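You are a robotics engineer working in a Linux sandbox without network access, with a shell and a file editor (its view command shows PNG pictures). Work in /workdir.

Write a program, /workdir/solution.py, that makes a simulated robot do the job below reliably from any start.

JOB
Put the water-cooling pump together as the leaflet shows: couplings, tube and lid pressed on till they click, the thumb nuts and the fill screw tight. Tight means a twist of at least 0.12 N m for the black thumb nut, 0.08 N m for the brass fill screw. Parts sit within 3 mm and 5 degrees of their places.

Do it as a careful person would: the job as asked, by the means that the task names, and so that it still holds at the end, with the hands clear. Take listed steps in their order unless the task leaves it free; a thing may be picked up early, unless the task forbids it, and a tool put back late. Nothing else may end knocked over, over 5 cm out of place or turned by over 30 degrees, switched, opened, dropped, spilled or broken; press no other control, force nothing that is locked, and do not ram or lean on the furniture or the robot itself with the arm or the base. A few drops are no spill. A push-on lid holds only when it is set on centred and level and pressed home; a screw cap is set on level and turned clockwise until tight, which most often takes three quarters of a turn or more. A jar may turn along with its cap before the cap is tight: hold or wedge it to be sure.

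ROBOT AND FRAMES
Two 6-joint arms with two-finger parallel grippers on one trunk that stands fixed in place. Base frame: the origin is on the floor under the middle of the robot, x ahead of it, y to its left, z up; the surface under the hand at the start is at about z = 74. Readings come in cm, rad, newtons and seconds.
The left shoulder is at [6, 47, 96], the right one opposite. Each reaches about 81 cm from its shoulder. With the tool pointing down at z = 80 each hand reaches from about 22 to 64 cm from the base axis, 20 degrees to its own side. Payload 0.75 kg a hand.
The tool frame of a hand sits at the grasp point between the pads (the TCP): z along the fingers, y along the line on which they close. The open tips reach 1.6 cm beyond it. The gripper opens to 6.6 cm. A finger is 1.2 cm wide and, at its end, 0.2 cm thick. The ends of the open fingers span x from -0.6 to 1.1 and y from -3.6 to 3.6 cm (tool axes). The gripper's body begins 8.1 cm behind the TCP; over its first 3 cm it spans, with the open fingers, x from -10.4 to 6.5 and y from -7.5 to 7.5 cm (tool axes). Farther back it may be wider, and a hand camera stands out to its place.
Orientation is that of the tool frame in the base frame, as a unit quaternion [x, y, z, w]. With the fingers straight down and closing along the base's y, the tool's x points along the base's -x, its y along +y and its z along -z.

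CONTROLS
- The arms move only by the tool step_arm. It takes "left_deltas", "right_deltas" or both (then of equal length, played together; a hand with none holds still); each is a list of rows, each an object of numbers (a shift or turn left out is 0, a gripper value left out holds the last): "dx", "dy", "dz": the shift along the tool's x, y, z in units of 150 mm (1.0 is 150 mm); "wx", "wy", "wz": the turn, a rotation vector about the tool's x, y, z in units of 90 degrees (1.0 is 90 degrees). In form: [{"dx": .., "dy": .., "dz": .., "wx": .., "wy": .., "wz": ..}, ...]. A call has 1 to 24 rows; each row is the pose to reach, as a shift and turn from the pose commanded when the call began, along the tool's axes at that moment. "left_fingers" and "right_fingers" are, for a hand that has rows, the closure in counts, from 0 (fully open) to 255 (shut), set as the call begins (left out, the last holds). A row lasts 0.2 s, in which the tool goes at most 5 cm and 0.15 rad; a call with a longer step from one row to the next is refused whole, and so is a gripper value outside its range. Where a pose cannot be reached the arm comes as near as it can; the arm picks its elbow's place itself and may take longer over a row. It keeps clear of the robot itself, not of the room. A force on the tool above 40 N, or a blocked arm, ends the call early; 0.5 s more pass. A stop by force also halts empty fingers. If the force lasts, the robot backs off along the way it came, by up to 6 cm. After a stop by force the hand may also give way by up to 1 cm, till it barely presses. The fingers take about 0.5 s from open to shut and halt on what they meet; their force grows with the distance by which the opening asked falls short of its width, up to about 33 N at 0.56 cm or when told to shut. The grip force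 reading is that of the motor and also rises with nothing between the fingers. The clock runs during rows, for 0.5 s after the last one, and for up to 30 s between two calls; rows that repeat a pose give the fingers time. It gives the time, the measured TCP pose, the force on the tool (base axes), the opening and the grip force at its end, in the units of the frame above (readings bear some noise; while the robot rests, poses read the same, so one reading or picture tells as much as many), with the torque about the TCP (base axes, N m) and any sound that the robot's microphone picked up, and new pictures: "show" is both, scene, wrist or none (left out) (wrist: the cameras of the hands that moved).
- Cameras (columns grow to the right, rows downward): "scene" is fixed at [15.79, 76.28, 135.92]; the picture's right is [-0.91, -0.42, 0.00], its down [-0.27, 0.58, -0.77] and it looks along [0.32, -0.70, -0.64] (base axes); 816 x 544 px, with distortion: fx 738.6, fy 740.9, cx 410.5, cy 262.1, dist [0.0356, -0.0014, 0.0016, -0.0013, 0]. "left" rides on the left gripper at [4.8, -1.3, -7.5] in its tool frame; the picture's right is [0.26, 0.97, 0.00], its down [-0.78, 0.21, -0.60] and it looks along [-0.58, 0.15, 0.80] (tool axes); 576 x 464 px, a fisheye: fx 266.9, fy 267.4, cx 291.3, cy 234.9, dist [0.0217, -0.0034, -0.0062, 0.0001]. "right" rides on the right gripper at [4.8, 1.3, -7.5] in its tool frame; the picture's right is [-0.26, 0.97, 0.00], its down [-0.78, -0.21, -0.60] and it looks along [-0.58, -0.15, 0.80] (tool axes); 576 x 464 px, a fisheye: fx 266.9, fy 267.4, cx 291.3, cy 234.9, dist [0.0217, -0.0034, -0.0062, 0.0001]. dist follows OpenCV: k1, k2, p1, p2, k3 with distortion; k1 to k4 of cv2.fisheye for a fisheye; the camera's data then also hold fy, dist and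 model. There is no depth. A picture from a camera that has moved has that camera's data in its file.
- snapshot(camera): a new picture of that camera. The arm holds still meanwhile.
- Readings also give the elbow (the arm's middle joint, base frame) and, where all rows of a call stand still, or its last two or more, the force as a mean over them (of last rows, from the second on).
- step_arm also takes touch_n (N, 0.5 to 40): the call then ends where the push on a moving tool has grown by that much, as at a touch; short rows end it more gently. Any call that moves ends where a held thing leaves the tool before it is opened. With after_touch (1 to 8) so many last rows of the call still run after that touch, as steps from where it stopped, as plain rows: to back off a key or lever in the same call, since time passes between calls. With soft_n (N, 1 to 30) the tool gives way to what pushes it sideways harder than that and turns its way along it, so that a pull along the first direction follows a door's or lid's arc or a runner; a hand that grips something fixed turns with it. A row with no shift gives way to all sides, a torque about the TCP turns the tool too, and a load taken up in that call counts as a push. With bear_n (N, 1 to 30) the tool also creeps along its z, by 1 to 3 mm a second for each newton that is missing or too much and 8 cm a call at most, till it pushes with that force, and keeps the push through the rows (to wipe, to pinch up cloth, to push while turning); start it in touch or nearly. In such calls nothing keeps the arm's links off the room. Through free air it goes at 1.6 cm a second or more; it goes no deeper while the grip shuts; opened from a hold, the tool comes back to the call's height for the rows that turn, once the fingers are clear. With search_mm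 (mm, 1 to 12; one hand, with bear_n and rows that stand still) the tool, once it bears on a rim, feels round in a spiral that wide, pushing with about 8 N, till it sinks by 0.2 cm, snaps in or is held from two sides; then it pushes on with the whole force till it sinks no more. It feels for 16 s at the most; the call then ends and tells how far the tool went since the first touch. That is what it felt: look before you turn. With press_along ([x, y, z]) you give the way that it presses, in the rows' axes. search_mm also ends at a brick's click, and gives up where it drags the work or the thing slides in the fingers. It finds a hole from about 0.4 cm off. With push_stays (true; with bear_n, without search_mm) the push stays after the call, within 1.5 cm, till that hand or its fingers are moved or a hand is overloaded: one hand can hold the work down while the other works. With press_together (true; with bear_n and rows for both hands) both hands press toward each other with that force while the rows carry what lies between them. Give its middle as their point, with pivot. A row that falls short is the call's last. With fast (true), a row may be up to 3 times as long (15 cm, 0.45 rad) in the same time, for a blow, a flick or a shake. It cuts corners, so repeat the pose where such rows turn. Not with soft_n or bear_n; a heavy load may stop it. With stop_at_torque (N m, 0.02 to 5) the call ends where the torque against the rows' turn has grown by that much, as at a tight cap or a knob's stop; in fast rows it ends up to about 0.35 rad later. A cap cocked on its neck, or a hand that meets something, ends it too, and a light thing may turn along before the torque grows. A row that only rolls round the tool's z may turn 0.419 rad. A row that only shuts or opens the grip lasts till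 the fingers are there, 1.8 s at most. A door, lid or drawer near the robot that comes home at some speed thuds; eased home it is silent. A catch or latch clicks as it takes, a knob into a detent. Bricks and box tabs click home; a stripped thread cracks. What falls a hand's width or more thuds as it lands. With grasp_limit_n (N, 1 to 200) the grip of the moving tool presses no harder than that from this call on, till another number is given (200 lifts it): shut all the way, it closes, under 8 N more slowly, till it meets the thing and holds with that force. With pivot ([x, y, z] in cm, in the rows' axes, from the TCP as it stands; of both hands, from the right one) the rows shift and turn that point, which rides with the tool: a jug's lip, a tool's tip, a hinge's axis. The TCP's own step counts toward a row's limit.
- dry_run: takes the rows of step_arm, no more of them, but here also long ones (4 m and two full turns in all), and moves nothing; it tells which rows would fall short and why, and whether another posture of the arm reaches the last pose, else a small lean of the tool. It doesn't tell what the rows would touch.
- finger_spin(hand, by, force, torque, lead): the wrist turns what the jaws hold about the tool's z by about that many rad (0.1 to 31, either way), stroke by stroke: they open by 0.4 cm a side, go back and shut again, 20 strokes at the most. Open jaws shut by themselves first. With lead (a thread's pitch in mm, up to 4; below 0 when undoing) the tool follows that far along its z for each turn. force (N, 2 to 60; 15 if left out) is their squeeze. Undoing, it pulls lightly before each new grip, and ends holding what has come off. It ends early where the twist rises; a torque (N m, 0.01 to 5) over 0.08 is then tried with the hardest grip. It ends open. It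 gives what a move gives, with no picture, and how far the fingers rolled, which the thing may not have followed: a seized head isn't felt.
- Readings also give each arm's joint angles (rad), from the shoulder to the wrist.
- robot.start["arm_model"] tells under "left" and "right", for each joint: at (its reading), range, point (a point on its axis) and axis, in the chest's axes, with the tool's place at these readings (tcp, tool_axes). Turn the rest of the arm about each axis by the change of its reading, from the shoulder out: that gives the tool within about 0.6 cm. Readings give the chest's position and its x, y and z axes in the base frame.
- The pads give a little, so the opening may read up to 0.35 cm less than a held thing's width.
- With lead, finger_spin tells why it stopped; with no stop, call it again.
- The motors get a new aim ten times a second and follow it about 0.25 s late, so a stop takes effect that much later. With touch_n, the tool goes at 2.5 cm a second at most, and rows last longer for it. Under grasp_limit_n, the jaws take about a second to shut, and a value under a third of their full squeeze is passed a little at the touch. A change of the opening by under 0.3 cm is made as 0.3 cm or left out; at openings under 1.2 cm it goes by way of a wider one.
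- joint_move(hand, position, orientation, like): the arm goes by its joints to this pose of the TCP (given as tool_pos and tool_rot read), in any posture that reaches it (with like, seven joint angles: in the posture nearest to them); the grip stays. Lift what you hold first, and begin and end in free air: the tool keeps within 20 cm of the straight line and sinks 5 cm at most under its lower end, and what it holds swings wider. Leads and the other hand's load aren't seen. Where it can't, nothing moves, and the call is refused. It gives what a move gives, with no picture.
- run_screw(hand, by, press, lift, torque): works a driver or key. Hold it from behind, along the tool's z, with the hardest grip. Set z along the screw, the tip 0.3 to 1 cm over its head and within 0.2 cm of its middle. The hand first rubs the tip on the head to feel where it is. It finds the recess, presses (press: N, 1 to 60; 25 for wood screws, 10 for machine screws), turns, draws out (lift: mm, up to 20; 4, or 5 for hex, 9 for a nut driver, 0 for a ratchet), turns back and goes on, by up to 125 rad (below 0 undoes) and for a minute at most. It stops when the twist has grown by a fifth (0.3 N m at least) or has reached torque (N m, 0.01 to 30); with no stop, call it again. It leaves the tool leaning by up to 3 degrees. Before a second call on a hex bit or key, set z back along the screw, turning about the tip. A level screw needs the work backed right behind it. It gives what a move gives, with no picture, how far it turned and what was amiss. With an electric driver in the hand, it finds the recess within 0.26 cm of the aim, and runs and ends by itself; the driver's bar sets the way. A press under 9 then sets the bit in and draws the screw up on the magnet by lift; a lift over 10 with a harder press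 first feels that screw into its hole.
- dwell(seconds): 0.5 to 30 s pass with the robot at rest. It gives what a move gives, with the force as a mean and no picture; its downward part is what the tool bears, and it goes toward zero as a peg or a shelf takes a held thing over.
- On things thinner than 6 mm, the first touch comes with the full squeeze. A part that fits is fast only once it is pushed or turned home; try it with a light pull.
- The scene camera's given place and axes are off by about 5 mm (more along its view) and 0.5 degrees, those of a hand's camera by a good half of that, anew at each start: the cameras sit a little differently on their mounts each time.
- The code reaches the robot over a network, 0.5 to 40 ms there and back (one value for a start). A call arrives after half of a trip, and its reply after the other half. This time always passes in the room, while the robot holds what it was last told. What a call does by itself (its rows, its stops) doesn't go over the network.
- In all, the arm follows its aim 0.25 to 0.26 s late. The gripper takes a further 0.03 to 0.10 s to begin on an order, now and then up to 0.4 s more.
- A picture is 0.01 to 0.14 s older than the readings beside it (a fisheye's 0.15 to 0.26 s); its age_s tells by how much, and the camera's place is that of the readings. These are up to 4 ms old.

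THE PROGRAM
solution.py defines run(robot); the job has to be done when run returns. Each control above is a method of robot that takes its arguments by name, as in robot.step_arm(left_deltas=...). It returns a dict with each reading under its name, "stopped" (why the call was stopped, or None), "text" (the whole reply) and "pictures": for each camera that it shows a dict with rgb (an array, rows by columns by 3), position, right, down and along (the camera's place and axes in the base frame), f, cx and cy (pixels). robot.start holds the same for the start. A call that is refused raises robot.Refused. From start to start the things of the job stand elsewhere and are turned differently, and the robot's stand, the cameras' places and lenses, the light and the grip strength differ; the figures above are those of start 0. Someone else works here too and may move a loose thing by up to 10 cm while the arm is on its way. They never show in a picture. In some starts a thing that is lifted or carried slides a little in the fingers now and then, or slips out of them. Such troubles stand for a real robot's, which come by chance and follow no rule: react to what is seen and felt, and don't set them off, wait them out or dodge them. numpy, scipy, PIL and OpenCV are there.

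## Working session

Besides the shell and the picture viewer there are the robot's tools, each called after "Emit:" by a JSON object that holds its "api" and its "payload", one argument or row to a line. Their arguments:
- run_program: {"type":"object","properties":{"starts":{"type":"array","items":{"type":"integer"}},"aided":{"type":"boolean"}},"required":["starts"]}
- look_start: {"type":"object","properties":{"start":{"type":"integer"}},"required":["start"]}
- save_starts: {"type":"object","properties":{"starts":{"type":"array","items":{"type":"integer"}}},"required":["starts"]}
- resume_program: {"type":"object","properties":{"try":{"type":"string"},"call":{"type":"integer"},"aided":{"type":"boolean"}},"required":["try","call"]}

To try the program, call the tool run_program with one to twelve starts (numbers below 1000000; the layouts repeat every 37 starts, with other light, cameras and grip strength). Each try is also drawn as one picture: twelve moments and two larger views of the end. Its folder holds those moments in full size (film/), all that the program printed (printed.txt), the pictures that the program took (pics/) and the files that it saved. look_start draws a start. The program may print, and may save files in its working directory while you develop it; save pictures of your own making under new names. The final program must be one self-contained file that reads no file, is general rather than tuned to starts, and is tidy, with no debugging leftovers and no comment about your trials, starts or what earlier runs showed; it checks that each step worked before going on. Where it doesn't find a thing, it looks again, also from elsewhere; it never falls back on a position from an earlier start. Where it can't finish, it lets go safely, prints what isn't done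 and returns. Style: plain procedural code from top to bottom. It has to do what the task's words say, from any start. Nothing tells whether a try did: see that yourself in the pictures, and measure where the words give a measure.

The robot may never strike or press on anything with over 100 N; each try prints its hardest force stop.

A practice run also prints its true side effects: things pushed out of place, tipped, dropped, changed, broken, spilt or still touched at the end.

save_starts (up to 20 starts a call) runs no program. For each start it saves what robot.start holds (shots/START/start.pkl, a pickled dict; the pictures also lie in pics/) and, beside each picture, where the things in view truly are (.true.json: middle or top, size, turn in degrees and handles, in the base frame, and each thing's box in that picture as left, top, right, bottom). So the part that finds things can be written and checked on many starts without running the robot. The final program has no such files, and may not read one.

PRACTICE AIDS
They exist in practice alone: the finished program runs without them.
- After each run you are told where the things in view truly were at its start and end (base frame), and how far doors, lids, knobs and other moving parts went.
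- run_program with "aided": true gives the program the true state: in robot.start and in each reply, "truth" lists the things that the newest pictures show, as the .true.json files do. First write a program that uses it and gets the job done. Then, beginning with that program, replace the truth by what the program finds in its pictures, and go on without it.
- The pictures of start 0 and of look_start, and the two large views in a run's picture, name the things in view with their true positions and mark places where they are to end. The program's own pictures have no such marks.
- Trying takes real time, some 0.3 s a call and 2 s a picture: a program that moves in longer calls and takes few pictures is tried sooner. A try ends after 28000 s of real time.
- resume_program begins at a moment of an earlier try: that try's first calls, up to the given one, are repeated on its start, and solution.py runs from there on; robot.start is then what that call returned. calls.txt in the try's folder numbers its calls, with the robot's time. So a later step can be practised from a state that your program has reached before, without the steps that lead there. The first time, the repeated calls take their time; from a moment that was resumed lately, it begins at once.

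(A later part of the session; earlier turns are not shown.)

```bash
cd /workdir; cat > stat.py <<'E'
import json,pickle,numpy as np,collections,glob
def things(s):
    out=[]
    for c in ('scene','left','right'):
        for t in json.load(open(f'shots/{s}/pics/000_{c}.true.json'))['things']:
            if not any(o['name']==t['name'] and o['centre']==t['centre'] for o in out): out.append(t)
    return out
if __name__=='__main__':
  D=collections.defaultdict(list)
  for s in list(range(39))+[74]:
    d=pickle.load(open(f'shots/{s}/start.pkl','rb'))
    T=things(s)
    for t in T: D[t['name']].append(t['centre']+[t['yaw'],t['tilt']]+t['size']+t['foot_top_z'])
    b=[t for t in T if t['name']=='pump body'][0]
    print(s,len(T),b['centre'],b['yaw'],d['chest position'],np.round(d['arm_model']['left']['point'][1],0),d['left_tool_pos'],d['right_tool_pos'],np.round(d['pictures']['scene']['position']))
  np.set_printoptions(suppress=True,linewidth=200)
  for k,v in D.items():
    v=np.array(v);print(k,len(v));print('  ',v.min(0));print('  ',v.max(0))
E
mv stat.py st.py; python3 st.py
```

```text
0 16 [40.5, 5.1, 77.4] -3.0 [-0.03, 0.01, 96.01] [ 6. 47.  0.] [39.19, 14.42, 96.21] [36.74, -19.79, 102.15] [ 16.  76. 136.]
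1 16 [48.4, 28.3, 77.4] -179.0 [-0.0, 0.01, 95.99] [ 6. 47.  0.] [35.67, 21.8, 98.72] [27.94, -7.14, 104.07] [ 28. -58. 140.]
2 16 [39.1, 3.4, 77.4] 175.0 [-0.01, 0.01, 96.01] [ 6. 47.  0.] [37.0, 19.46, 100.67] [33.93, -9.45, 98.86] [ 22.   5. 170.]
3 16 [36.8, -5.0, 77.4] 146.0 [-0.01, 0.01, 95.99] [ 6. 47.  0.] [28.82, 1.74, 103.8] [38.25, -34.8, 105.54] [ 24.  -0. 176.]
4 16 [45.1, -6.3, 77.4] 11.0 [0.01, -0.0, 95.98] [ 6. 47.  0.] [28.55, 4.72, 103.67] [34.69, -23.42, 107.64] [ 27.   3. 174.]
5 16 [51.5, 9.5, 77.4] 178.0 [0.01, -0.0, 96.0] [ 6. 47.  0.] [32.8, 13.2, 105.34] [33.33, -11.52, 102.81] [-11.  43. 159.]
6 16 [52.7, 17.5, 77.4] -94.0 [0.0, 0.0, 96.01] [ 6. 47.  0.] [34.6, 6.84, 96.16] [33.95, -24.38, 105.52] [ -3.  28. 159.]
7 16 [38.3, 10.3, 77.4] 89.0 [-0.01, 0.02, 96.03] [ 6. 47.  0.] [33.34, 11.59, 101.34] [32.44, -14.01, 99.97] [-25.  50. 141.]
8 16 [47.0, 1.3, 77.4] -179.0 [-0.01, 0.03, 96.01] [ 6. 47.  0.] [28.74, 3.31, 103.98] [42.22, -33.2, 101.88] [ 16. -96. 108.]
9 16 [38.9, 12.0, 77.4] -87.0 [-0.02, -0.0, 96.0] [ 6. 47.  0.] [46.56, 37.05, 100.68] [35.09, -1.16, 95.93] [ 21. -13. 173.]
10 16 [47.5, 9.1, 77.4] -92.0 [0.0, 0.0, 96.0] [ 6. 47.  0.] [41.19, 22.54, 100.61] [35.82, -67.7, 104.91] [ 13. -38. 188.]
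11 16 [45.9, 5.4, 77.4] 179.0 [-0.0, -0.02, 95.99] [ 6. 47.  0.] [32.71, 13.38, 98.56] [32.53, -13.72, 101.11] [ 23. -75. 140.]
12 16 [46.6, 9.5, 77.4] -90.0 [0.0, -0.01, 96.02] [ 6. 47.  0.] [36.65, 20.17, 99.83] [33.5, -11.01, 104.64] [ 17. -65. 135.]
13 16 [48.3, 13.3, 77.4] 73.0 [-0.01, 0.01, 95.99] [ 6. 47.  0.] [32.55, 34.35, 107.87] [35.1, 0.34, 96.0] [ 15. -36. 160.]
14 16 [48.8, -2.6, 77.4] -178.0 [0.03, -0.0, 96.0] [ 6. 47.  0.] [32.9, 13.16, 105.33] [36.16, -20.87, 105.41] [  3. -16. 172.]
15 16 [49.3, -2.4, 77.4] 53.0 [0.02, -0.01, 95.98] [ 6. 47.  0.] [35.21, 2.33, 99.14] [37.08, -28.18, 106.36] [ 16. -70. 148.]
16 16 [50.4, -0.5, 77.4] 25.0 [-0.02, -0.0, 95.99] [ 6. 47.  0.] [34.77, 6.0, 96.11] [44.72, -30.61, 98.51] [ 24.   8. 174.]
17 16 [29.6, -8.6, 77.4] 0.0 [0.01, 0.0, 96.01] [ 6. 47.  0.] [34.61, 6.44, 96.12] [45.66, -36.34, 98.59] [  8.  13. 178.]
18 16 [42.7, -19.7, 77.4] -94.0 [0.0, -0.0, 96.0] [ 6. 47.  0.] [34.66, 6.45, 96.14] [33.96, -24.42, 102.55] [  7.  -8. 174.]
19 16 [38.9, -2.8, 77.4] -115.0 [-0.01, 0.01, 95.99] [ 6. 47.  0.] [34.98, 4.09, 96.05] [40.4, -32.02, 99.04] [ 26.  -1. 178.]
20 16 [43.9, 14.7, 77.4] -70.0 [0.01, -0.02, 96.02] [ 6. 47.  0.] [40.99, 31.87, 101.88] [28.72, -1.46, 103.76] [  7.  -7. 173.]
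21 16 [43.5, 32.8, 77.4] 43.0 [0.0, -0.01, 96.01] [ 6. 47.  0.] [39.2, 38.92, 99.68] [28.68, -2.6, 103.55] [-11.  -8. 206.]
22 16 [46.2, 0.9, 77.4] 162.0 [-0.02, 0.0, 95.97] [ 6. 47.  0.] [34.14, 9.24, 102.22] [35.79, -21.51, 105.15] [  3. -16. 216.]
23 16 [50.2, -7.0, 77.4] -4.0 [0.01, 0.01, 96.0] [ 6. 47.  0.] [27.9, 7.82, 108.32] [33.64, -24.85, 106.43] [ 17.  58. 145.]
24 16 [41.5, 14.1, 77.4] -98.0 [-0.0, -0.0, 95.99] [ 6. 47.  0.] [35.52, 22.05, 103.2] [27.91, -7.35, 106.27] [ 22.   5. 175.]
25 16 [51.6, 4.5, 77.4] 30.0 [-0.0, 0.0, 96.01] [ 6. 47.  0.] [32.95, 12.96, 103.89] [41.71, -29.08, 98.69] [ 24.  15. 183.]
26 16 [46.4, -2.3, 77.4] -91.0 [0.0, 0.01, 95.99] [ 6. 47.  0.] [33.38, 11.6, 99.82] [31.8, -15.44, 104.18] [ 24. -26. 171.]
27 16 [43.3, -3.3, 77.4] -96.0 [-0.01, 0.02, 95.99] [ 6. 47.  0.] [40.03, 11.57, 96.17] [34.97, -22.93, 106.48] [ 18. -88. 111.]
28 16 [54.8, 12.7, 77.4] -151.0 [-0.01, -0.02, 96.0] [ 6. 47.  0.] [27.86, 8.03, 108.19] [36.62, -20.1, 104.13] [ 25.  24. 177.]
29 16 [46.8, 21.1, 77.4] 101.0 [-0.01, -0.01, 96.0] [ 6. 47.  0.] [34.54, 7.02, 98.65] [35.79, -21.55, 103.95] [  8.   8. 179.]
30 16 [37.8, -6.6, 77.4] -91.0 [-0.02, 0.0, 96.0] [ 6. 47.  0.] [28.84, 2.5, 105.36] [38.76, -31.58, 102.36] [ 14.  -8. 180.]
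31 16 [54.5, 0.1, 77.4] -27.0 [0.0, -0.02, 96.0] [ 6. 47.  0.] [26.84, 10.83, 107.87] [31.06, -16.89, 105.91] [ 13. -67. 148.]
32 16 [46.4, 4.6, 77.4] -89.0 [0.01, -0.01, 96.0] [ 6. 47.  0.] [34.61, 23.52, 105.14] [35.24, -68.45, 103.04] [ 22. -14. 189.]
33 16 [50.3, 1.1, 77.4] -88.0 [-0.0, 0.01, 95.99] [ 6. 47.  0.] [38.73, 21.77, 98.36] [27.96, -7.16, 106.28] [ 20.  -7. 175.]
34 16 [45.3, 8.0, 77.4] -179.0 [0.01, 0.01, 96.01] [ 6. 47.  0.] [33.16, 12.31, 100.99] [29.8, -19.15, 108.7] [ 16. -78. 141.]
35 16 [45.1, 10.5, 77.4] -158.0 [-0.01, 0.0, 96.0] [ 6. 47.  0.] [34.72, 23.34, 107.81] [34.84, -5.02, 101.39] [ 23. -21. 174.]
36 16 [53.8, 26.5, 77.4] 104.0 [0.01, -0.01, 96.0] [ 6. 47.  0.] [31.88, 31.18, 102.8] [35.02, -1.39, 95.99] [ 27.  -3. 178.]
37 16 [40.5, 5.1, 77.4] -3.0 [-0.02, 0.0, 95.99] [ 6. 47.  0.] [37.23, 19.01, 98.85] [33.65, -10.57, 101.13] [ 17.  74. 141.]
38 16 [48.4, 28.3, 77.4] -179.0 [-0.01, 0.01, 96.0] [ 6. 47.  0.] [33.66, 24.87, 108.79] [28.09, -6.65, 107.89] [ 23. -55. 141.]
74 16 [40.5, 5.2, 77.4] -3.0 [-0.0, -0.01, 95.99] [ 6. 47.  0.] [41.09, 22.94, 101.25] [32.59, -13.57, 105.88] [ 16.  11. 178.]
pump body 40
   [  29.6  -19.7   77.4 -179.     0.    16.     8.8    6.9   74.    80.9]
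   [ 54.8  32.8  77.4 179.    0.   16.    8.8   6.9  74.   80.9]
orange impeller 40
   [  22.3  -18.2   75.1 -179.     0.     3.4    3.4    2.3   74.    76.3]
   [ 62.4  47.5  75.1 174.    0.    3.4   3.4   2.3  74.   76.3]
red seal ring 40
   [  22.1   12.7   75.5 -125.     0.     4.9    4.8    0.4   75.3   75.7]
   [ 47.1  44.6  75.5 -50.    0.    4.9   4.8   0.4  75.3  75.7]
white pump top 40
   [  24.2    3.3   75.6 -173.     0.    14.     5.6    3.2   74.    77.2]
   [ 63.4  44.5  75.6 117.    0.   14.    5.6   3.2  74.   77.2]
blue strainer 40
   [  23.9  -44.    76.8 -177.     0.     1.6    1.6    5.6   74.    79.6]
   [ 61.9  19.8  76.8 178.    0.    1.6   1.6   5.6  74.   79.6]
black thumb nut 160
   [  18.9  -43.8   74.7 -166.     0.     1.6    1.6    1.5   74.    75.5]
   [ 65.9  32.4  74.7 179.    0.    1.6   1.6   1.5  74.   75.5]
chrome hose coupling 80
   [  22.4  -43.1   74.9 -178.    90.     1.8    1.8    3.5   73.9   75.8]
   [ 65.7  24.1  74.9 179.   93.    1.8   1.8   3.5  74.   75.9]
clear reservoir tube 40
   [  22.   -38.2   76.3 -179.    91.     4.9    4.8    9.    73.9   78.8]
   [ 63.7  30.6  76.3 179.   91.    4.9   4.8   9.   73.9  78.8]
black reservoir lid 40
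   [  27.   -42.7   75.  -178.     0.     4.9    4.9    2.1   74.    76.1]
   [ 61.3  18.9  75.  168.    0.    4.9   4.9   2.1  74.   76.1]
brass fill screw 40
   [  23.3  -39.7   75.  -174.     0.     2.2    2.2    2.    74.    76. ]
   [ 63.   15.8  75.  178.    0.    2.2   2.2   2.   74.   76. ]
fitting holder 38
   [  31.6  -33.    74.7 -108.     0.    19.     4.     1.4   74.    75.4]
   [ 46.6  -3.4  74.7 -87.    0.   19.    4.    1.4  74.   75.4]
seal holder 37
   [  22.1   12.7   74.9 -125.     0.     6.8    6.8    1.8   74.    75.8]
   [ 47.1  44.6  74.9 -50.    0.    6.8   6.8   1.8  74.   75.8]
key bar case 2
   [ 46.6 -70.5  75.8 -90.    0.   20.4   4.8   3.7  74.   77.7]
   [ 46.6 -65.5  75.8 -90.    0.   20.4   4.8   3.7  74.   77.7]
key switch 3
   [ 38.5 -56.9  75.5 -90.    0.    1.6   1.6   1.5  74.7  76.2]
   [ 43.5 -41.9  75.5 -90.    0.    1.6   1.6   1.5  74.7  76.2]
```

```bash
cd /workdir; cat > solution.py <<'E'
import numpy as np, pickle, os, sys, time
from scipy.spatial.transform import Rotation as Rot
LOG=[]
def rows_to(p0,R0,p1,R1,hold=0):
    d=R0.T@(p1-p0); w=Rot.from_matrix(R0.T@R1).as_rotvec()
    n=int(max(1,np.ceil(np.linalg.norm(d)/3.0),np.ceil(np.linalg.norm(w)/0.14)))
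    rows=[]
    for i in list(range(1,n+1))+[n]*hold:
        s=i/n
        rows.append(dict(zip(['dx','dy','dz','wx','wy','wz'],[float(x) for x in list(d*s/15)+list(w*s/(np.pi/2))])))
    return rows
def down(yaw):
    return Rot.from_euler('z',yaw,degrees=True).as_matrix()@np.diag([-1.,1,-1])
def run(robot):
    print(os.getcwd(),sys.version,os.cpu_count(),dir(robot))
    s=robot.start
    print(s.keys()); print(s.get('truth'))
    p=np.array(s['left_tool_pos']);R=Rot.from_quat(s['left_tool_rot']).as_matrix()
    for tp,yaw in [((40,5,95),0),((40,5,88),0),((40,5,88),-45),((40,5,88),-90),((42,22,86),-45),((31,32,84),-45),((51,15,84),-45),((55,0,84),-45),((45,-8,86),-45),((30,-12,88),-45)]:
        tp=np.array(tp,float);R1=down(yaw)
        t0=time.time()
        r=robot.step_arm(left_deltas=rows_to(p,R,tp,R1),show='both',**({'right_deltas':None} if 0 else {}))
        p,R=tp,R1
        print(time.time()-t0,tp,yaw,r['left_tool_pos'],np.degrees(Rot.from_matrix(Rot.from_quat(r['left_tool_rot']).as_matrix()@R1.T).as_rotvec()).round(2),r['left_wrist_force'],r['stopped'])
        LOG.append(r)
        if len(LOG)==1: print(r['text']);print(r.keys())
        if len(LOG)==7:
            pr=np.array(s['right_tool_pos']);Rr=Rot.from_quat(s['right_tool_rot']).as_matrix()
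            r=robot.step_arm(right_deltas=rows_to(pr,Rr,np.array([35,-45,100.]),down(0)),show='both')
    pickle.dump(LOG,open('log.pkl','wb'))
E
```

```text
(no output)
```

Emit:
{"api": "run_program", "payload": {
  "starts": [0],
  "aided": true
}}

```text
start 0: the program ran to its end; ended at 19 s after 11 calls; force stops 0; side effects: none; picture: runs/003_start0/film.png
truly, at the start (base frame, cm): pump body middle [40.5, 5.1, 77.4], turned -3.0 degrees; orange impeller middle [50.9, 15.2, 75.1], turned 76.0 degrees; red seal ring middle [31.4, 32.6, 75.5], turned -88.0 degrees; white pump top middle [42.0, 21.9, 75.6], turned -74.0 degrees; blue strainer middle [48.1, -11.3, 76.8], turned -36.0 degrees; black thumb nut middle [43.6, -13.8, 74.7], turned 34.0 degrees; black thumb nut middle [47.7, -2.8, 74.7], turned 103.0 degrees; black thumb nut middle [30.4, 24.7, 74.7], turned 179.0 degrees; black thumb nut middle [31.4, -3.2, 74.7], turned -149.0 degrees; chrome hose coupling middle [38.6, -28.1, 74.9], turned -37.0 degrees; chrome hose coupling middle [22.7, -25.9, 74.9], turned 29.0 degrees; clear reservoir tube middle [26.1, -15.9, 76.3], turned 144.0 degrees; black reservoir lid middle [55.8, -0.2, 75.0], turned 7.0 degrees; brass fill screw middle [29.2, -29.2, 75.0], turned -151.0 degrees; fitting holder middle [36.6, -13.0, 74.7], turned -90.0 degrees; seal holder middle [31.4, 32.6, 74.9], turned -88.0 degrees
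truly, at the end (base frame, cm): pump body middle [40.5, 5.1, 77.4], turned -3.0 degrees; orange impeller middle [50.9, 15.2, 75.1], turned 76.0 degrees; red seal ring middle [31.4, 32.6, 75.5], turned -88.0 degrees; white pump top middle [42.0, 21.9, 75.6], turned -74.0 degrees; blue strainer middle [48.1, -11.3, 76.8], turned -36.0 degrees; black thumb nut middle [43.6, -13.8, 74.7], turned 34.0 degrees; black thumb nut middle [47.7, -2.8, 74.7], turned 103.0 degrees; black thumb nut middle [30.4, 24.7, 74.7], turned 179.0 degrees; black thumb nut middle [31.4, -3.2, 74.7], turned -149.0 degrees; chrome hose coupling middle [38.6, -28.1, 74.9], turned -37.0 degrees; chrome hose coupling middle [22.7, -25.9, 74.9], turned 29.0 degrees; clear reservoir tube middle [26.1, -15.9, 76.3], turned 144.0 degrees; black reservoir lid middle [55.8, -0.2, 75.0], turned 7.0 degrees; brass fill screw middle [29.2, -29.2, 75.0], turned -151.0 degrees; fitting holder middle [36.6, -13.0, 74.7], turned -90.0 degrees; key switch middle [34.7, -45.5, 75.5], turned -90.0 degrees
, 76.0]}, {'name': 'fitting holder', 'centre': [36.6, -13.0, 74.7], 'size': [19.0, 4.0, 1.4], 'yaw': -90.0, 'tilt': 0, 'foot_top_z': [74.0, 75.4]}, {'name': 'seal holder', 'centre': [31.4, 32.6, 74.9], 'size': [6.8, 6.8, 1.8], 'yaw': -88.0, 'tilt': 0, 'foot_top_z': [74.0, 75.8]}]
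2.328843355178833 [40.  5. 95.] 0 [40.12, 5.31, 95.09] [0.11 0.   0.  ] [-9.3, 13.1, -4.1] None
t: 1.4
left_tool_pos: [40.12, 5.31, 95.09]
left_tool_rot: [0.0, 1.0, 0.001, 0.0]
left_wrist_force: [-9.3, 13.1, -4.1]
left_moment: [-0.04, -0.11, -0.13]
left_gripper_width: 6.59
left_finger_force: 0.1
left_joint angles: [0.885, 0.703, 0.0, 0.867, 0.0, 1.574, 0.885]
left_elbow: [21.1, 28.47, 115.0]
right_tool_pos: [36.7, -19.82, 102.15]
right_tool_rot: [-0.003, 1.0, -0.006, -0.009]
right_wrist_force: [-3.7, -2.0, -1.4]
right_moment: [0.02, -0.15, -0.05]
right_gripper_width: 6.59
right_finger_force: 0.0
right_joint angles: [0.724, 0.19, 0.0, 1.454, 0.003, 1.52, 0.717]
right_elbow: [14.62, -39.41, 124.3]
left joints allow a turn about the tool's z of: [3.84, -2.094]
chest position: [-0.03, 0.01, 96.01]
chest axes: [[1.0, 0.0, 0.0], [0.0, 1.0, 0.0], [0.0, 0.0, 1.0]]
dict_keys(['stopped', 'text', 't', 'left_tool_pos', 'left_tool_rot', 'left_wrist_force', 'left_moment', 'left_gripper_width', 'left_finger_force', 'left_joint angles', 'left_elbow', 'right_tool_pos', 'right_tool_rot', 'right_wrist_force', 'right_moment', 'right_gripper_width', 'right_finger_force', 'right_joint angles', 'right_elbow', "left joints allow a turn about the tool's z of", 'chest position', 'chest axes', 'truth', 'pictures'])
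1.7372183799743652 [40.  5. 88.] 0 [40.3, 5.16, 88.78] [-0.34 -0.46  0.11] [1.5, -0.2, 3.4] None
2.101113796234131 [40.  5. 88.] -45 [40.27, 5.21, 88.22] [ 0.02 -0.26  1.1 ] [-0.3, 1.8, 1.3] None
2.3044087886810303 [40.  5. 88.] -90 [40.23, 5.19, 88.19] [ 0.24 -0.24  0.89] [-5.4, 8.7, 0.2] None
2.104447603225708 [42. 22. 86.] -45 [41.92, 21.83, 85.61] [ 0.31  0.74 -0.28] [9.3, -5.7, -3.2] None
2.0332391262054443 [31. 32. 84.] -45 [31.09, 31.43, 84.05] [-0.06  0.15 -0.18] [5.8, -4.8, -2.8] None
2.734545946121216 [51. 15. 84.] -45 [50.84, 15.06, 84.16] [-0.02  0.26  0.08] [-12.3, 9.4, 0.4] None
1.7660250663757324 [55.  0. 84.] -45 [52.58, 9.16, 84.07] [-0.17  0.19 -0.03] [-5.5, 5.3, 1.6] None
2.1964919567108154 [45. -8. 86.] -45 [42.41, 1.35, 84.52] [ 0.82  0.78 -0.18] [11.5, -12.5, -2.4] None
2.2948951721191406 [ 30. -12.  88.] -45 [27.67, -2.82, 86.94] [ 0.92  0.12 -0.18] [7.7, -17.5, -1.6] None
```

```bash
cd /workdir; ls -R runs/003_start0 | head -70; head -c 900 runs/003_start0/printed.txt; cat runs/003_start0/calls.txt | cut -c1-300; python3 -c "
import pickle
L=pickle.load(open('runs/003_start0/log.pkl','rb'))
print(L[7]['text'])"
```

```text
runs/003_start0:
calls.txt
film
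film.png
log.pkl
pics
printed.txt
solution.py

runs/003_start0/film:
00_0s.png
01_1s.png
02_2s.png
03_4s.png
04_6s.png
05_8s.png
06_12s.png
07_14s.png
08_15s.png
09_17s.png
10_19s.png
11_19s.png

runs/003_start0/pics:
000_left.json
000_left.png
000_right.json
000_right.png
000_scene.json
000_scene.png
001_left.json
001_left.png
001_scene.json
001_scene.png
002_left.json
002_left.png
002_scene.json
002_scene.png
003_left.json
003_left.png
003_scene.json
003_scene.png
004_left.json
004_left.png
004_scene.json
004_scene.png
005_left.json
005_left.png
005_scene.json
005_scene.png
006_left.json
006_left.png
006_scene.json
006_scene.png
007_left.json
007_left.png
007_scene.json
007_scene.png
008_right.json
008_right.png
008_scene.json
008_scene.png
009_left.json
009_left.png
009_scene.json
009_scene.png
010_left.json
010_left.png
010_scene.json
010_scene.png
/workdir/runs/003_start0 3.13.15 (main, Aug  5 2026, 12:25:43) [GCC 15.3.0] 2 ['Refused', '__class__', '__copy__', '__deepcopy__', '__delattr__', '__dict__', '__dir__', '__doc__', '__eq__', '__firstlineno__', '__format__', '__ge__', '__getattr__', '__getattribute__', '__getstate__', '__gt__', '__hash__', '__init__', '__init_subclass__', '__le__', '__lt__', '__module__', '__ne__', '__new__', '__reduce__', '__reduce_ex__', '__repr__', '__setattr__', '__sizeof__', '__static_attributes__', '__str__', '__subclasshook__', '__weakref__', '_answer', '_n', 'start']
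dict_keys(['stopped', 'text', 't', 'left_tool_pos', 'left_tool_rot', 'left_wrist_force', 'left_moment', 'left_gripper_width', 'left_finger_force', 'left_joint angles', 'left_elbow', 'right_tool_pos', 'right_tool_rot', 'right_wrist_force', 'right_moment', 'right_gripper_width', 'right_finger_force', 'right_joint angles', 'right_elbow', 1 1.4 s step_arm
2 2.5 s step_arm
3 4.2 s step_arm
4 6.0 s step_arm
5 7.8 s step_arm
6 9.3 s step_arm
7 11.7 s step_arm
8 14.0 s step_arm
9 15.3 s step_arm
10 16.8 s step_arm
11 18.6 s step_arm
t: 15.3
left_tool_pos: [52.58, 9.16, 84.07]
left_tool_rot: [0.383, 0.924, -0.002, -0.001]
left_wrist_force: [-5.5, 5.3, 1.6]
left_moment: [-0.03, -0.09, -0.08]
left_gripper_width: 6.59
left_finger_force: 0.1
left_joint angles: [0.681, 1.211, 0.0, 0.257, 0.003, 1.674, -0.105]
left_elbow: [29.4, 28.01, 100.97]
left hand out of reach, approached as far as the arm can: row 3 (row 3: joint 2 at its end (1 is at the shoulder); short by 1.9 cm and 0.0 rad)
right_tool_pos: [35.05, -44.8, 99.86]
right_tool_rot: [0.002, 1.0, 0.004, -0.001]
right_wrist_force: [8.2, 1.9, 2.8]
right_moment: [-0.11, 0.13, -0.07]
right_gripper_width: 6.59
right_finger_force: 0.1
right_joint angles: [0.068, -0.199, 0.0, 1.997, 0.01, 1.346, 0.07]
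right_elbow: [5.92, -47.01, 126.6]
left joints allow a turn about the tool's z of: [2.967, -3.142]
chest position: [-0.03, 0.01, 96.01]
chest axes: [[1.0, 0.0, 0.0], [0.0, 1.0, 0.0], [0.0, 0.0, 1.0]]
```

View /workdir/runs/003_start0/film.png

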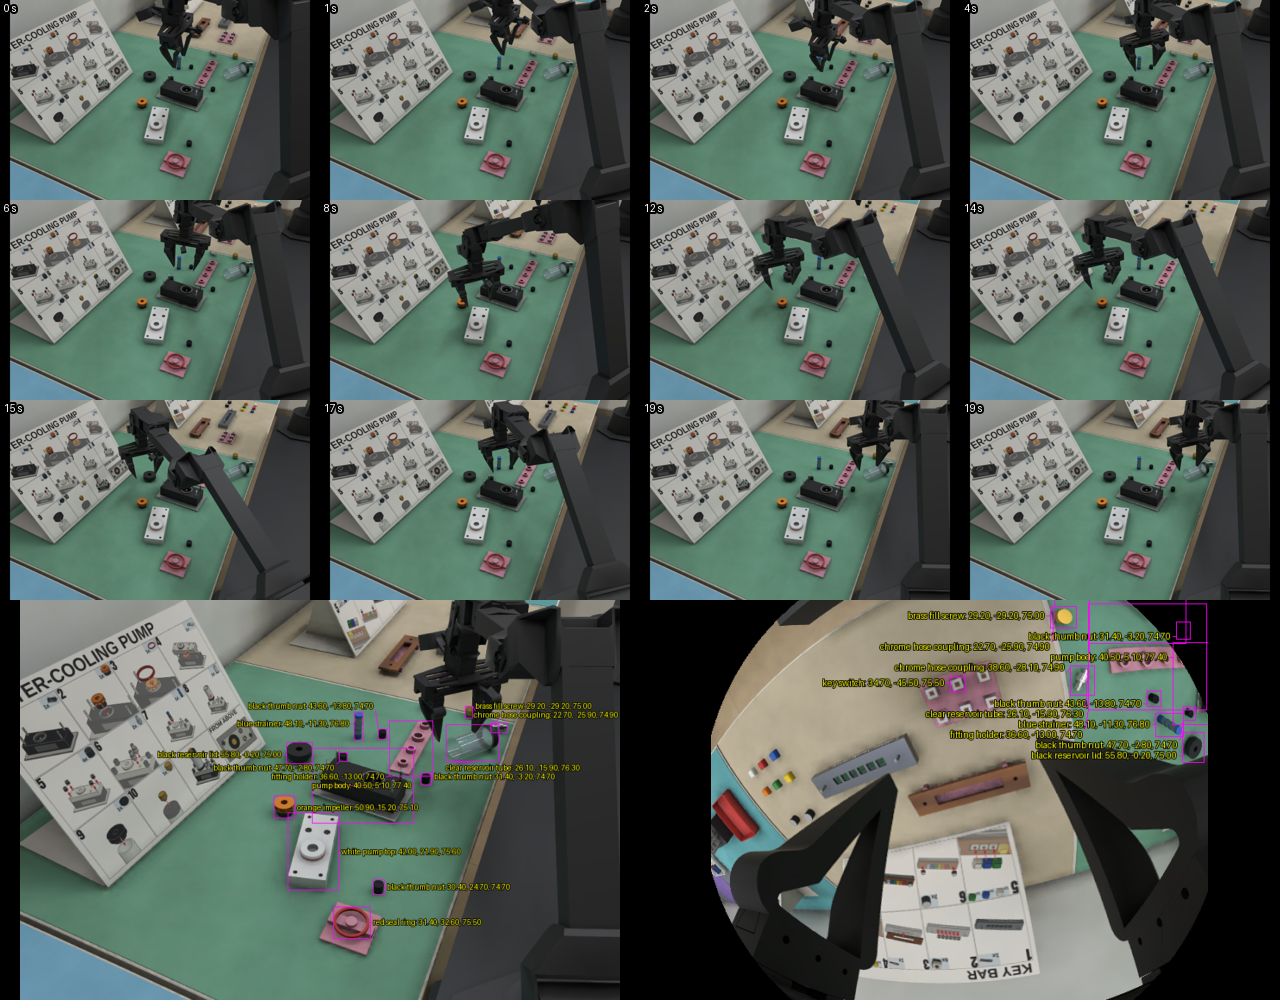

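```bash
cd /workdir; cat > lay.py <<'E'
from st import *
import cv2
col={'pump body':(0,0,0),'orange impeller':(0,140,255),'red seal ring':(0,0,255),'white pump top':(160,160,160),'blue strainer':(255,0,0),'black thumb nut':(0,0,0),'chrome hose coupling':(120,120,0),'clear reservoir tube':(200,200,0),'black reservoir lid':(60,60,60),'brass fill screw':(0,200,220),'fitting holder':(200,100,255),'seal holder':(200,100,255)}
S=3.2
tiles=[]
for s in range(37):
    im=np.full((int(62*S),int(104*S),3),255,np.uint8)
    P=lambda x,y:(int((52-y)*S),int((74-x)*S))
    for sy in (47,-47): cv2.circle(im,P(6,sy),int(59*S),(0,200,0),1)
    far=[]
    for t in things(s):
        if t['name'] not in col: continue
        x,y,z=t['centre'];a=np.radians(t['yaw']);sz=t['size']
        d=min(np.hypot(x-6,y-47),np.hypot(x-6,y+47))
        if d>59: far.append((t['name'].split()[-1],round(d)))
        if t['tilt']>45: sz=[sz[2],sz[0]]
        if abs(sz[0]-sz[1])<.2 and 'holder' not in t['name']: cv2.circle(im,P(x,y),int(sz[0]/2*S+.5),col[t['name']],-1)
        else:
            c,sn=np.cos(a),np.sin(a)
            pts=[P(x+c*u*sz[0]/2-sn*v*sz[1]/2,y+sn*u*sz[0]/2+c*v*sz[1]/2) for u,v in((1,1),(1,-1),(-1,-1),(-1,1))]
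            cv2.polylines(im,[np.array(pts)],True,col[t['name']],2)
    print(s,far)
    cv2.putText(im,str(s),(3,15),0,.5,(0,0,0));im[:,-1]=0;im[-1]=0
    tiles.append(im)
tiles+= [tiles[0]*0]*3
cv2.imwrite('v/lay.png',np.vstack([np.hstack(tiles[i:i+5]) for i in range(0,40,5)]))
E
python3 lay.py; python3 -c "
import cv2,numpy as np
ims=[cv2.imread(f'runs/003_start0/pics/{i:03d}_left.png') for i in (2,3,4,5,6,10)]
cv2.imwrite('v/a.png',np.vstack([np.hstack(ims[i:i+3]) for i in (0,3)]))"
```

```text
0 [('nut', 61), ('lid', 68)]
1 [('strainer', 66), ('tube', 74), ('lid', 64)]
2 []
3 [('top', 60), ('coupling', 64)]
4 [('tube', 61), ('screw', 68)]
5 [('nut', 65), ('coupling', 71)]
6 []
7 []
8 [('body', 61), ('coupling', 59)]
9 [('nut', 60), ('nut', 64), ('lid', 60)]
10 [('tube', 64), ('screw', 65)]
11 [('strainer', 68)]
12 [('nut', 60), ('nut', 67), ('nut', 61)]
13 [('impeller', 65), ('nut', 72), ('coupling', 64), ('screw', 70)]
14 [('body', 62)]
15 [('body', 62), ('nut', 61), ('tube', 61)]
16 [('body', 64)]
17 [('coupling', 61), ('tube', 62)]
18 [('tube', 61)]
19 [('top', 64), ('strainer', 62), ('tube', 61), ('lid', 65)]
20 [('nut', 61), ('lid', 66)]
21 [('tube', 59)]
22 [('body', 61)]
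23 [('body', 60), ('strainer', 59)]
24 [('impeller', 65), ('nut', 60), ('coupling', 59)]
25 [('body', 62), ('nut', 60), ('coupling', 72), ('tube', 60)]
26 [('body', 60), ('lid', 60)]
27 []
28 [('body', 60), ('nut', 72), ('coupling', 64), ('tube', 63)]
29 [('impeller', 62), ('screw', 62)]
30 [('impeller', 64), ('strainer', 64), ('nut', 63)]
31 [('body', 67)]
32 [('nut', 65), ('nut', 65), ('coupling', 68)]
33 [('body', 64), ('top', 61), ('strainer', 63), ('nut', 63), ('nut', 59)]
34 [('strainer', 67), ('nut', 69), ('screw', 61)]
35 [('nut', 64), ('coupling', 63), ('tube', 69)]
36 []
```

View /workdir/v/lay.png

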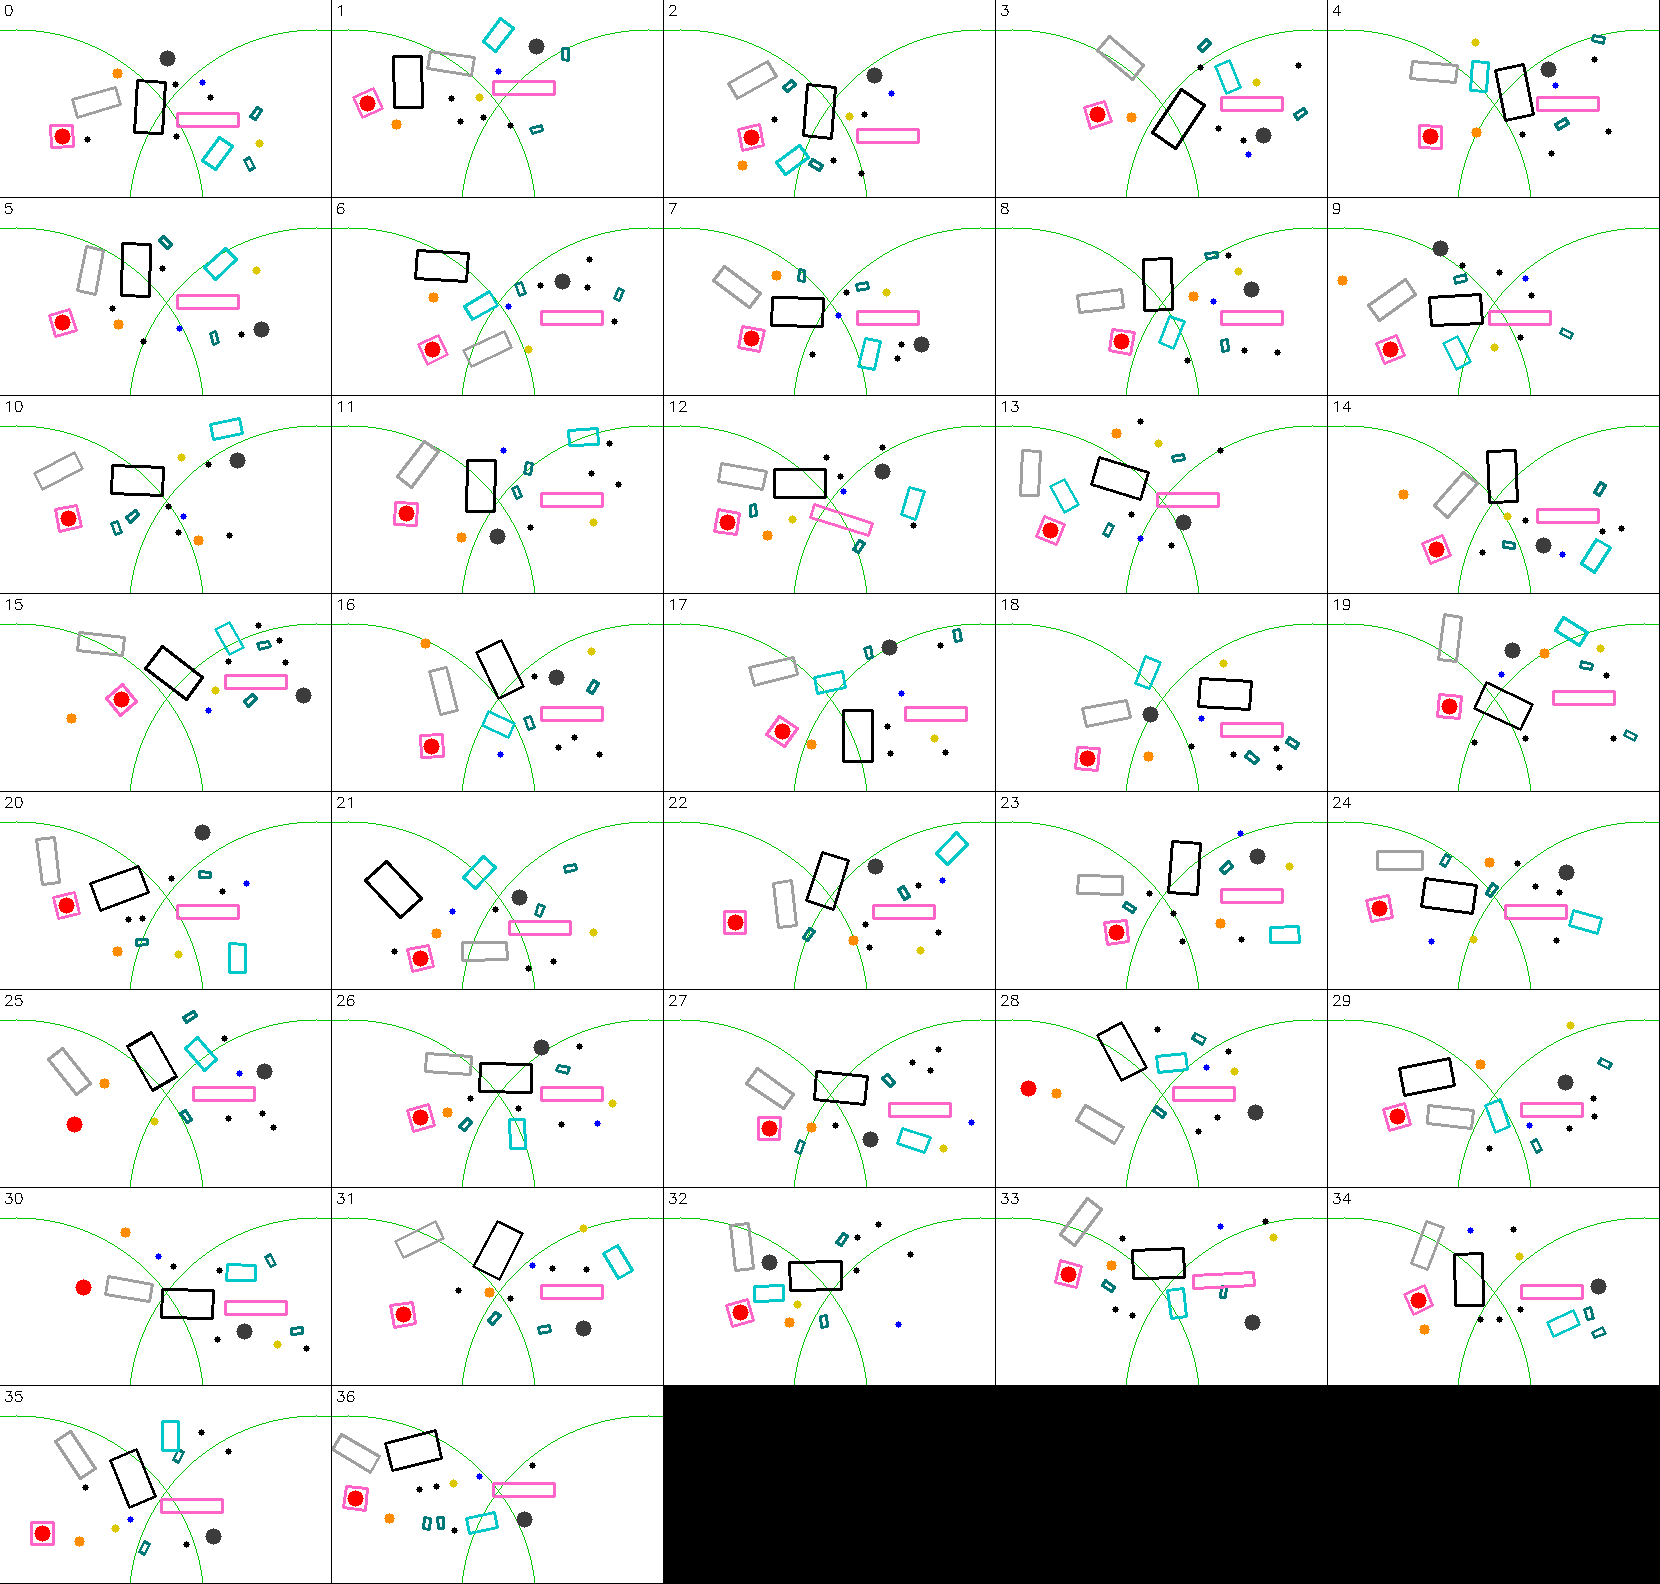

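View /workdir/v/a.png

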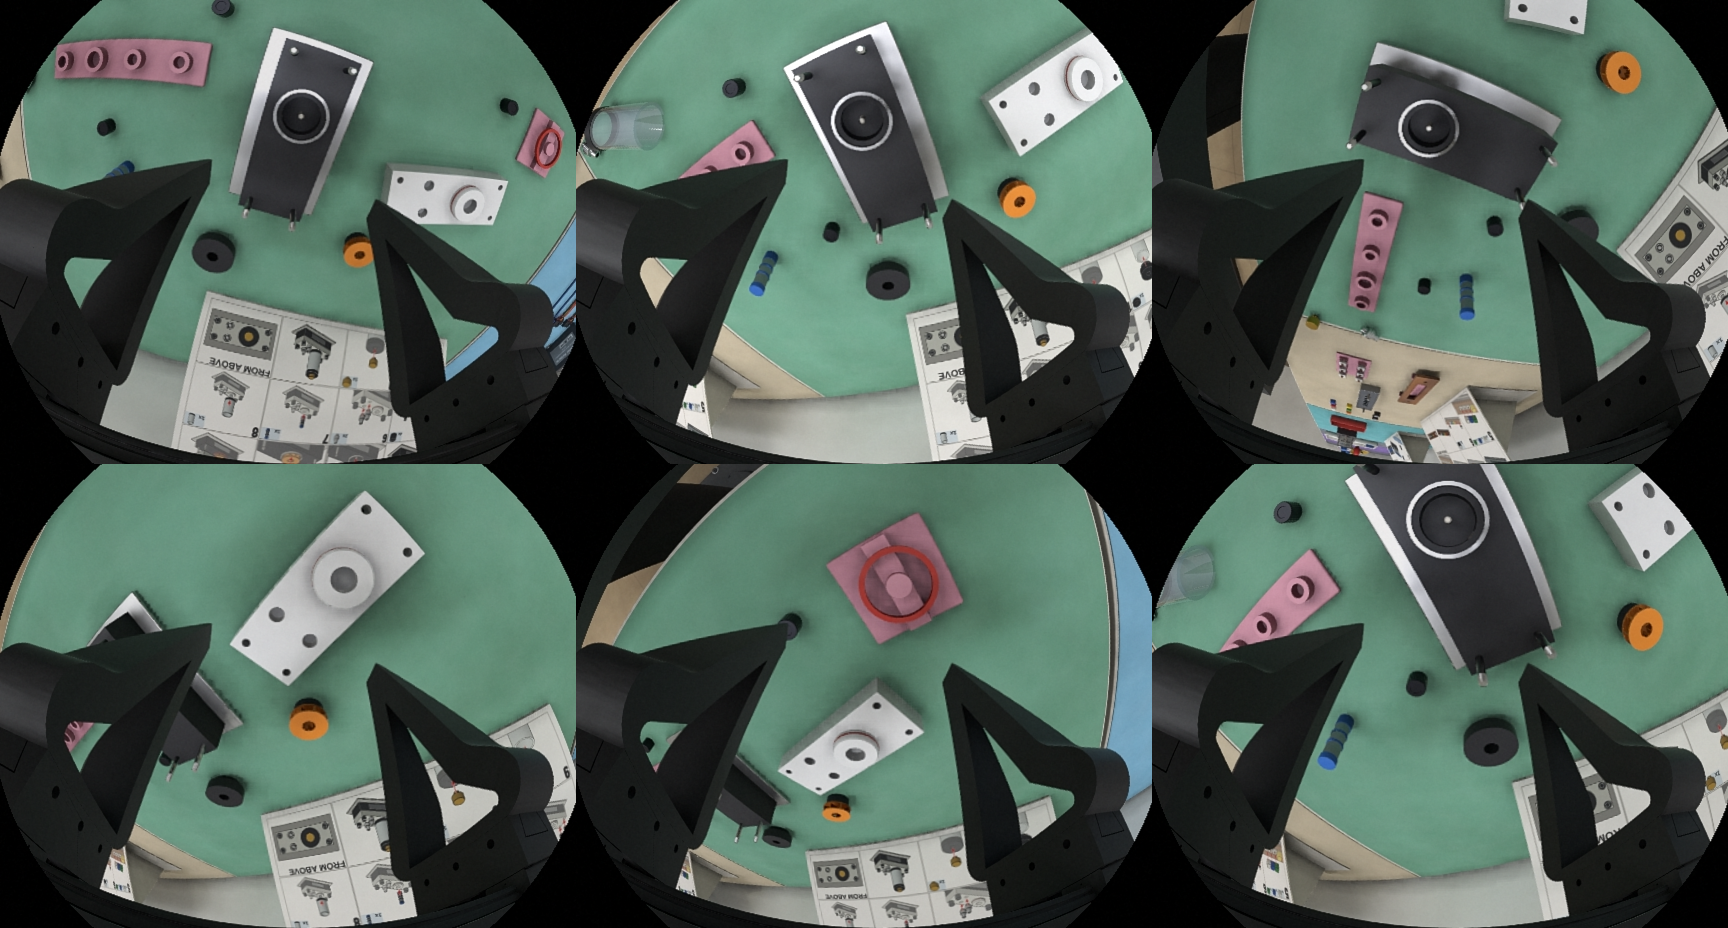

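```bash
cd /workdir; cat > dev.py <<'E'
import numpy as np, pickle, time, cv2
from scipy.spatial.transform import Rotation as Rot
np.set_printoptions(suppress=True,precision=2,linewidth=200)
def rv(w): return Rot.from_rotvec(w).as_matrix()
def lg(R): return Rot.from_matrix(R).as_rotvec()
def down(yaw): return Rot.from_euler('z',yaw,degrees=True).as_matrix()@np.diag([-1.,1,-1])
J=[0,1,3,4,5,6]
class Kin:
    def __init__(s,start,hand):
        m=start['arm_model'][hand]
        s.at=np.array(m['at'])[J];s.pt=np.array(m['point'])[J]+[0,0,96.];s.ax=np.array(m['axis'])[J];s.ax/=np.linalg.norm(s.ax,axis=1)[:,None]
        s.tcp=np.array(m['tcp'])+[0,0,96.];s.R=Rot.from_matrix(np.array(m['tool_axes']).T).as_matrix();s.rng=np.array(m['range'])[J]
    def fk(s,q,jac=False):
        R=np.eye(3);t=np.zeros(3);A=[];P=[]
        for i in range(6):
            A.append(R@s.ax[i]);P.append(R@s.pt[i]+t)
            Ri=rv(s.ax[i]*(q[i]-s.at[i]));t=t+R@(s.pt[i]-Ri@s.pt[i]);R=R@Ri
        p=R@s.tcp+t
        if jac:
            A=np.array(A);P=np.array(P)
            return p,R@s.R,np.vstack([np.cross(A,p-P).T,A.T])
        return p,R@s.R
    def ik(s,p,R,q):
        q=np.array(q,float)
        for i in range(40):
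            p0,R0,Jm=s.fk(q,True);e=np.r_[p-p0,lg(R@R0.T)*20];Jm[3:]*=20
            if np.linalg.norm(e)<1e-4:break
            d=np.linalg.solve(Jm.T@Jm+.3*np.eye(6),Jm.T@e);q+=d*min(1,.4/np.abs(d).max())
        return q
def rows_to(p0,R0,p1,R1,hold=0,step=3.0,n=None):
    d=R0.T@(p1-p0); w=lg(R0.T@R1)
    n=n or int(max(1,np.ceil(np.linalg.norm(d)/step),np.ceil(np.linalg.norm(w)/0.14)))
    return [dict(zip(['dx','dy','dz','wx','wy','wz'],[float(x) for x in list(d*i/n/15)+list(w*i/n/(np.pi/2))])) for i in list(range(1,n+1))+[n]*hold]
class Bot:
    def __init__(s,robot):
        s.robot=robot;s.r=robot.start;s.log=[];s.cmd={h:s.pose(h) for h in('left','right')}
    def pose(s,h): return np.array(s.r[h+'_tool_pos']),Rot.from_quat(s.r[h+'_tool_rot']).as_matrix()
    def q(s,h): return np.array(s.r[h+'_joint angles'])[J]
    def go(s,h,p=None,R=None,f=None,hold=0,step=3.0,n=None,tag=None,v=True,**kw):
        p0,R0=s.cmd[h];p=p0 if p is None else np.array(p,float);R=R0 if R is None else R
        kw[h+'_deltas']=rows_to(p0,R0,p,R,hold,step,n)
        if f is not None: kw[h+'_fingers']=f
        s.r=s.robot.step_arm(**kw);s.cmd[h]=(p,R);s.rec(h,tag,v);return s.r
    def rec(s,h,tag=None,v=True):
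        r=s.r;p,R=s.cmd[h];pm,Rm=s.pose(h)
        s.log.append(dict(r=r,cmd=dict(s.cmd),hand=h,tag=tag))
        extra=[l for l in r['text'].split('\n') if not any(l.startswith(k) for k in('t:','left_','right_','chest','left joints','right joints'))]
        if v: print(len(s.log),tag or '',h,'cmd',p,'err',pm-p,np.degrees(lg(Rm@R.T)),'F',r[h+'_wrist_force'],'M',r[h+'_moment'],'w',r[h+'_gripper_width'],r[h+'_finger_force'],r['stopped'] or '',*extra)
        if r['stopped'] or any('reach' in l for l in extra): s.cmd[h]=(pm,Rm)
    def snap(s,c):
        r=s.robot.snapshot(camera=c);s.log.append(dict(r=r,cmd=dict(s.cmd),hand=c,tag='snap'));return r
    def truth(s,name): return [t for t in s.r.get('truth',[]) if name in t['name']]
    def save(s): pickle.dump(dict(log=s.log,start=s.robot.start),open('log.pkl','wb'))
def project(c,P):
    X=(np.asarray(P,float)-c['position'])@np.array([c['right'],c['down'],c['along']]).T
    k=c['dist']
    if c['model']=='fisheye':
        r=np.hypot(X[...,0],X[...,1])+1e-9;t=np.arctan2(r,X[...,2]);s=t*(1+k[0]*t**2+k[1]*t**4+k[2]*t**6+k[3]*t**8)/r
        x,y=X[...,0]*s,X[...,1]*s
    else:
        a,b=X[...,0]/X[...,2],X[...,1]/X[...,2];r2=a*a+b*b;g=1+k[0]*r2+k[1]*r2**2+k[4]*r2**3
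        x=a*g+2*k[2]*a*b+k[3]*(r2+2*a*a);y=b*g+k[2]*(r2+2*b*b)+2*k[3]*a*b
    return np.stack([c['cx']+c['f']*x,c['cy']+c['fy']*y],-1)
E
cat > solution.py <<'E'
import sys; sys.path.insert(0,'/workdir')
from dev import *
def run(robot):
    b=Bot(robot);rng=np.random.default_rng(0)
    b.go('right',(30,-40,100),down(0))
    P=np.array([42,12,88.])
    b.go('left',P,down(-45))
    for ax in range(3):
        for sg in (1,-1):
            for i in range(10):
                P=P+np.eye(3)[ax]*sg*.15
                b.go('left',P,tag='small',v=(ax==0 and sg==1))
    for i in range(60):
        b.go('left',P+rng.normal(size=3)*rng.choice([.2,.6,2]),down(-45)@rv(rng.normal(size=3)*rng.choice([.005,.02,.1])),tag='rand',v=False)
    b.go('left',P,down(-45))
    for i in range(3): b.go('left',hold=4,tag='hold')
    b.go('left',(42,5,88),down(-3),f=0,show='both')
    b.go('left',(42,5,81),show='both')
    b.go('left',(42,5,77.5),show='both',touch_n=10)
    b.go('left',f=255,hold=3,show='both')
    b.go('left',b.cmd['left'][0]+[0,0,3],show='both');print(b.truth('body'))
    b.go('left',b.cmd['left'][0]+[-6,7,0],show='both');print(b.truth('body'))
    b.go('left',b.cmd['left'][0]+[0,0,-3],show='both');print(b.truth('body'))
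    b.go('left',f=0,hold=3)
    b.go('left',b.cmd['left'][0]+[0,0,10],show='both');print(b.truth('body'))
    b.save()
E
```

```text
(no output)
```

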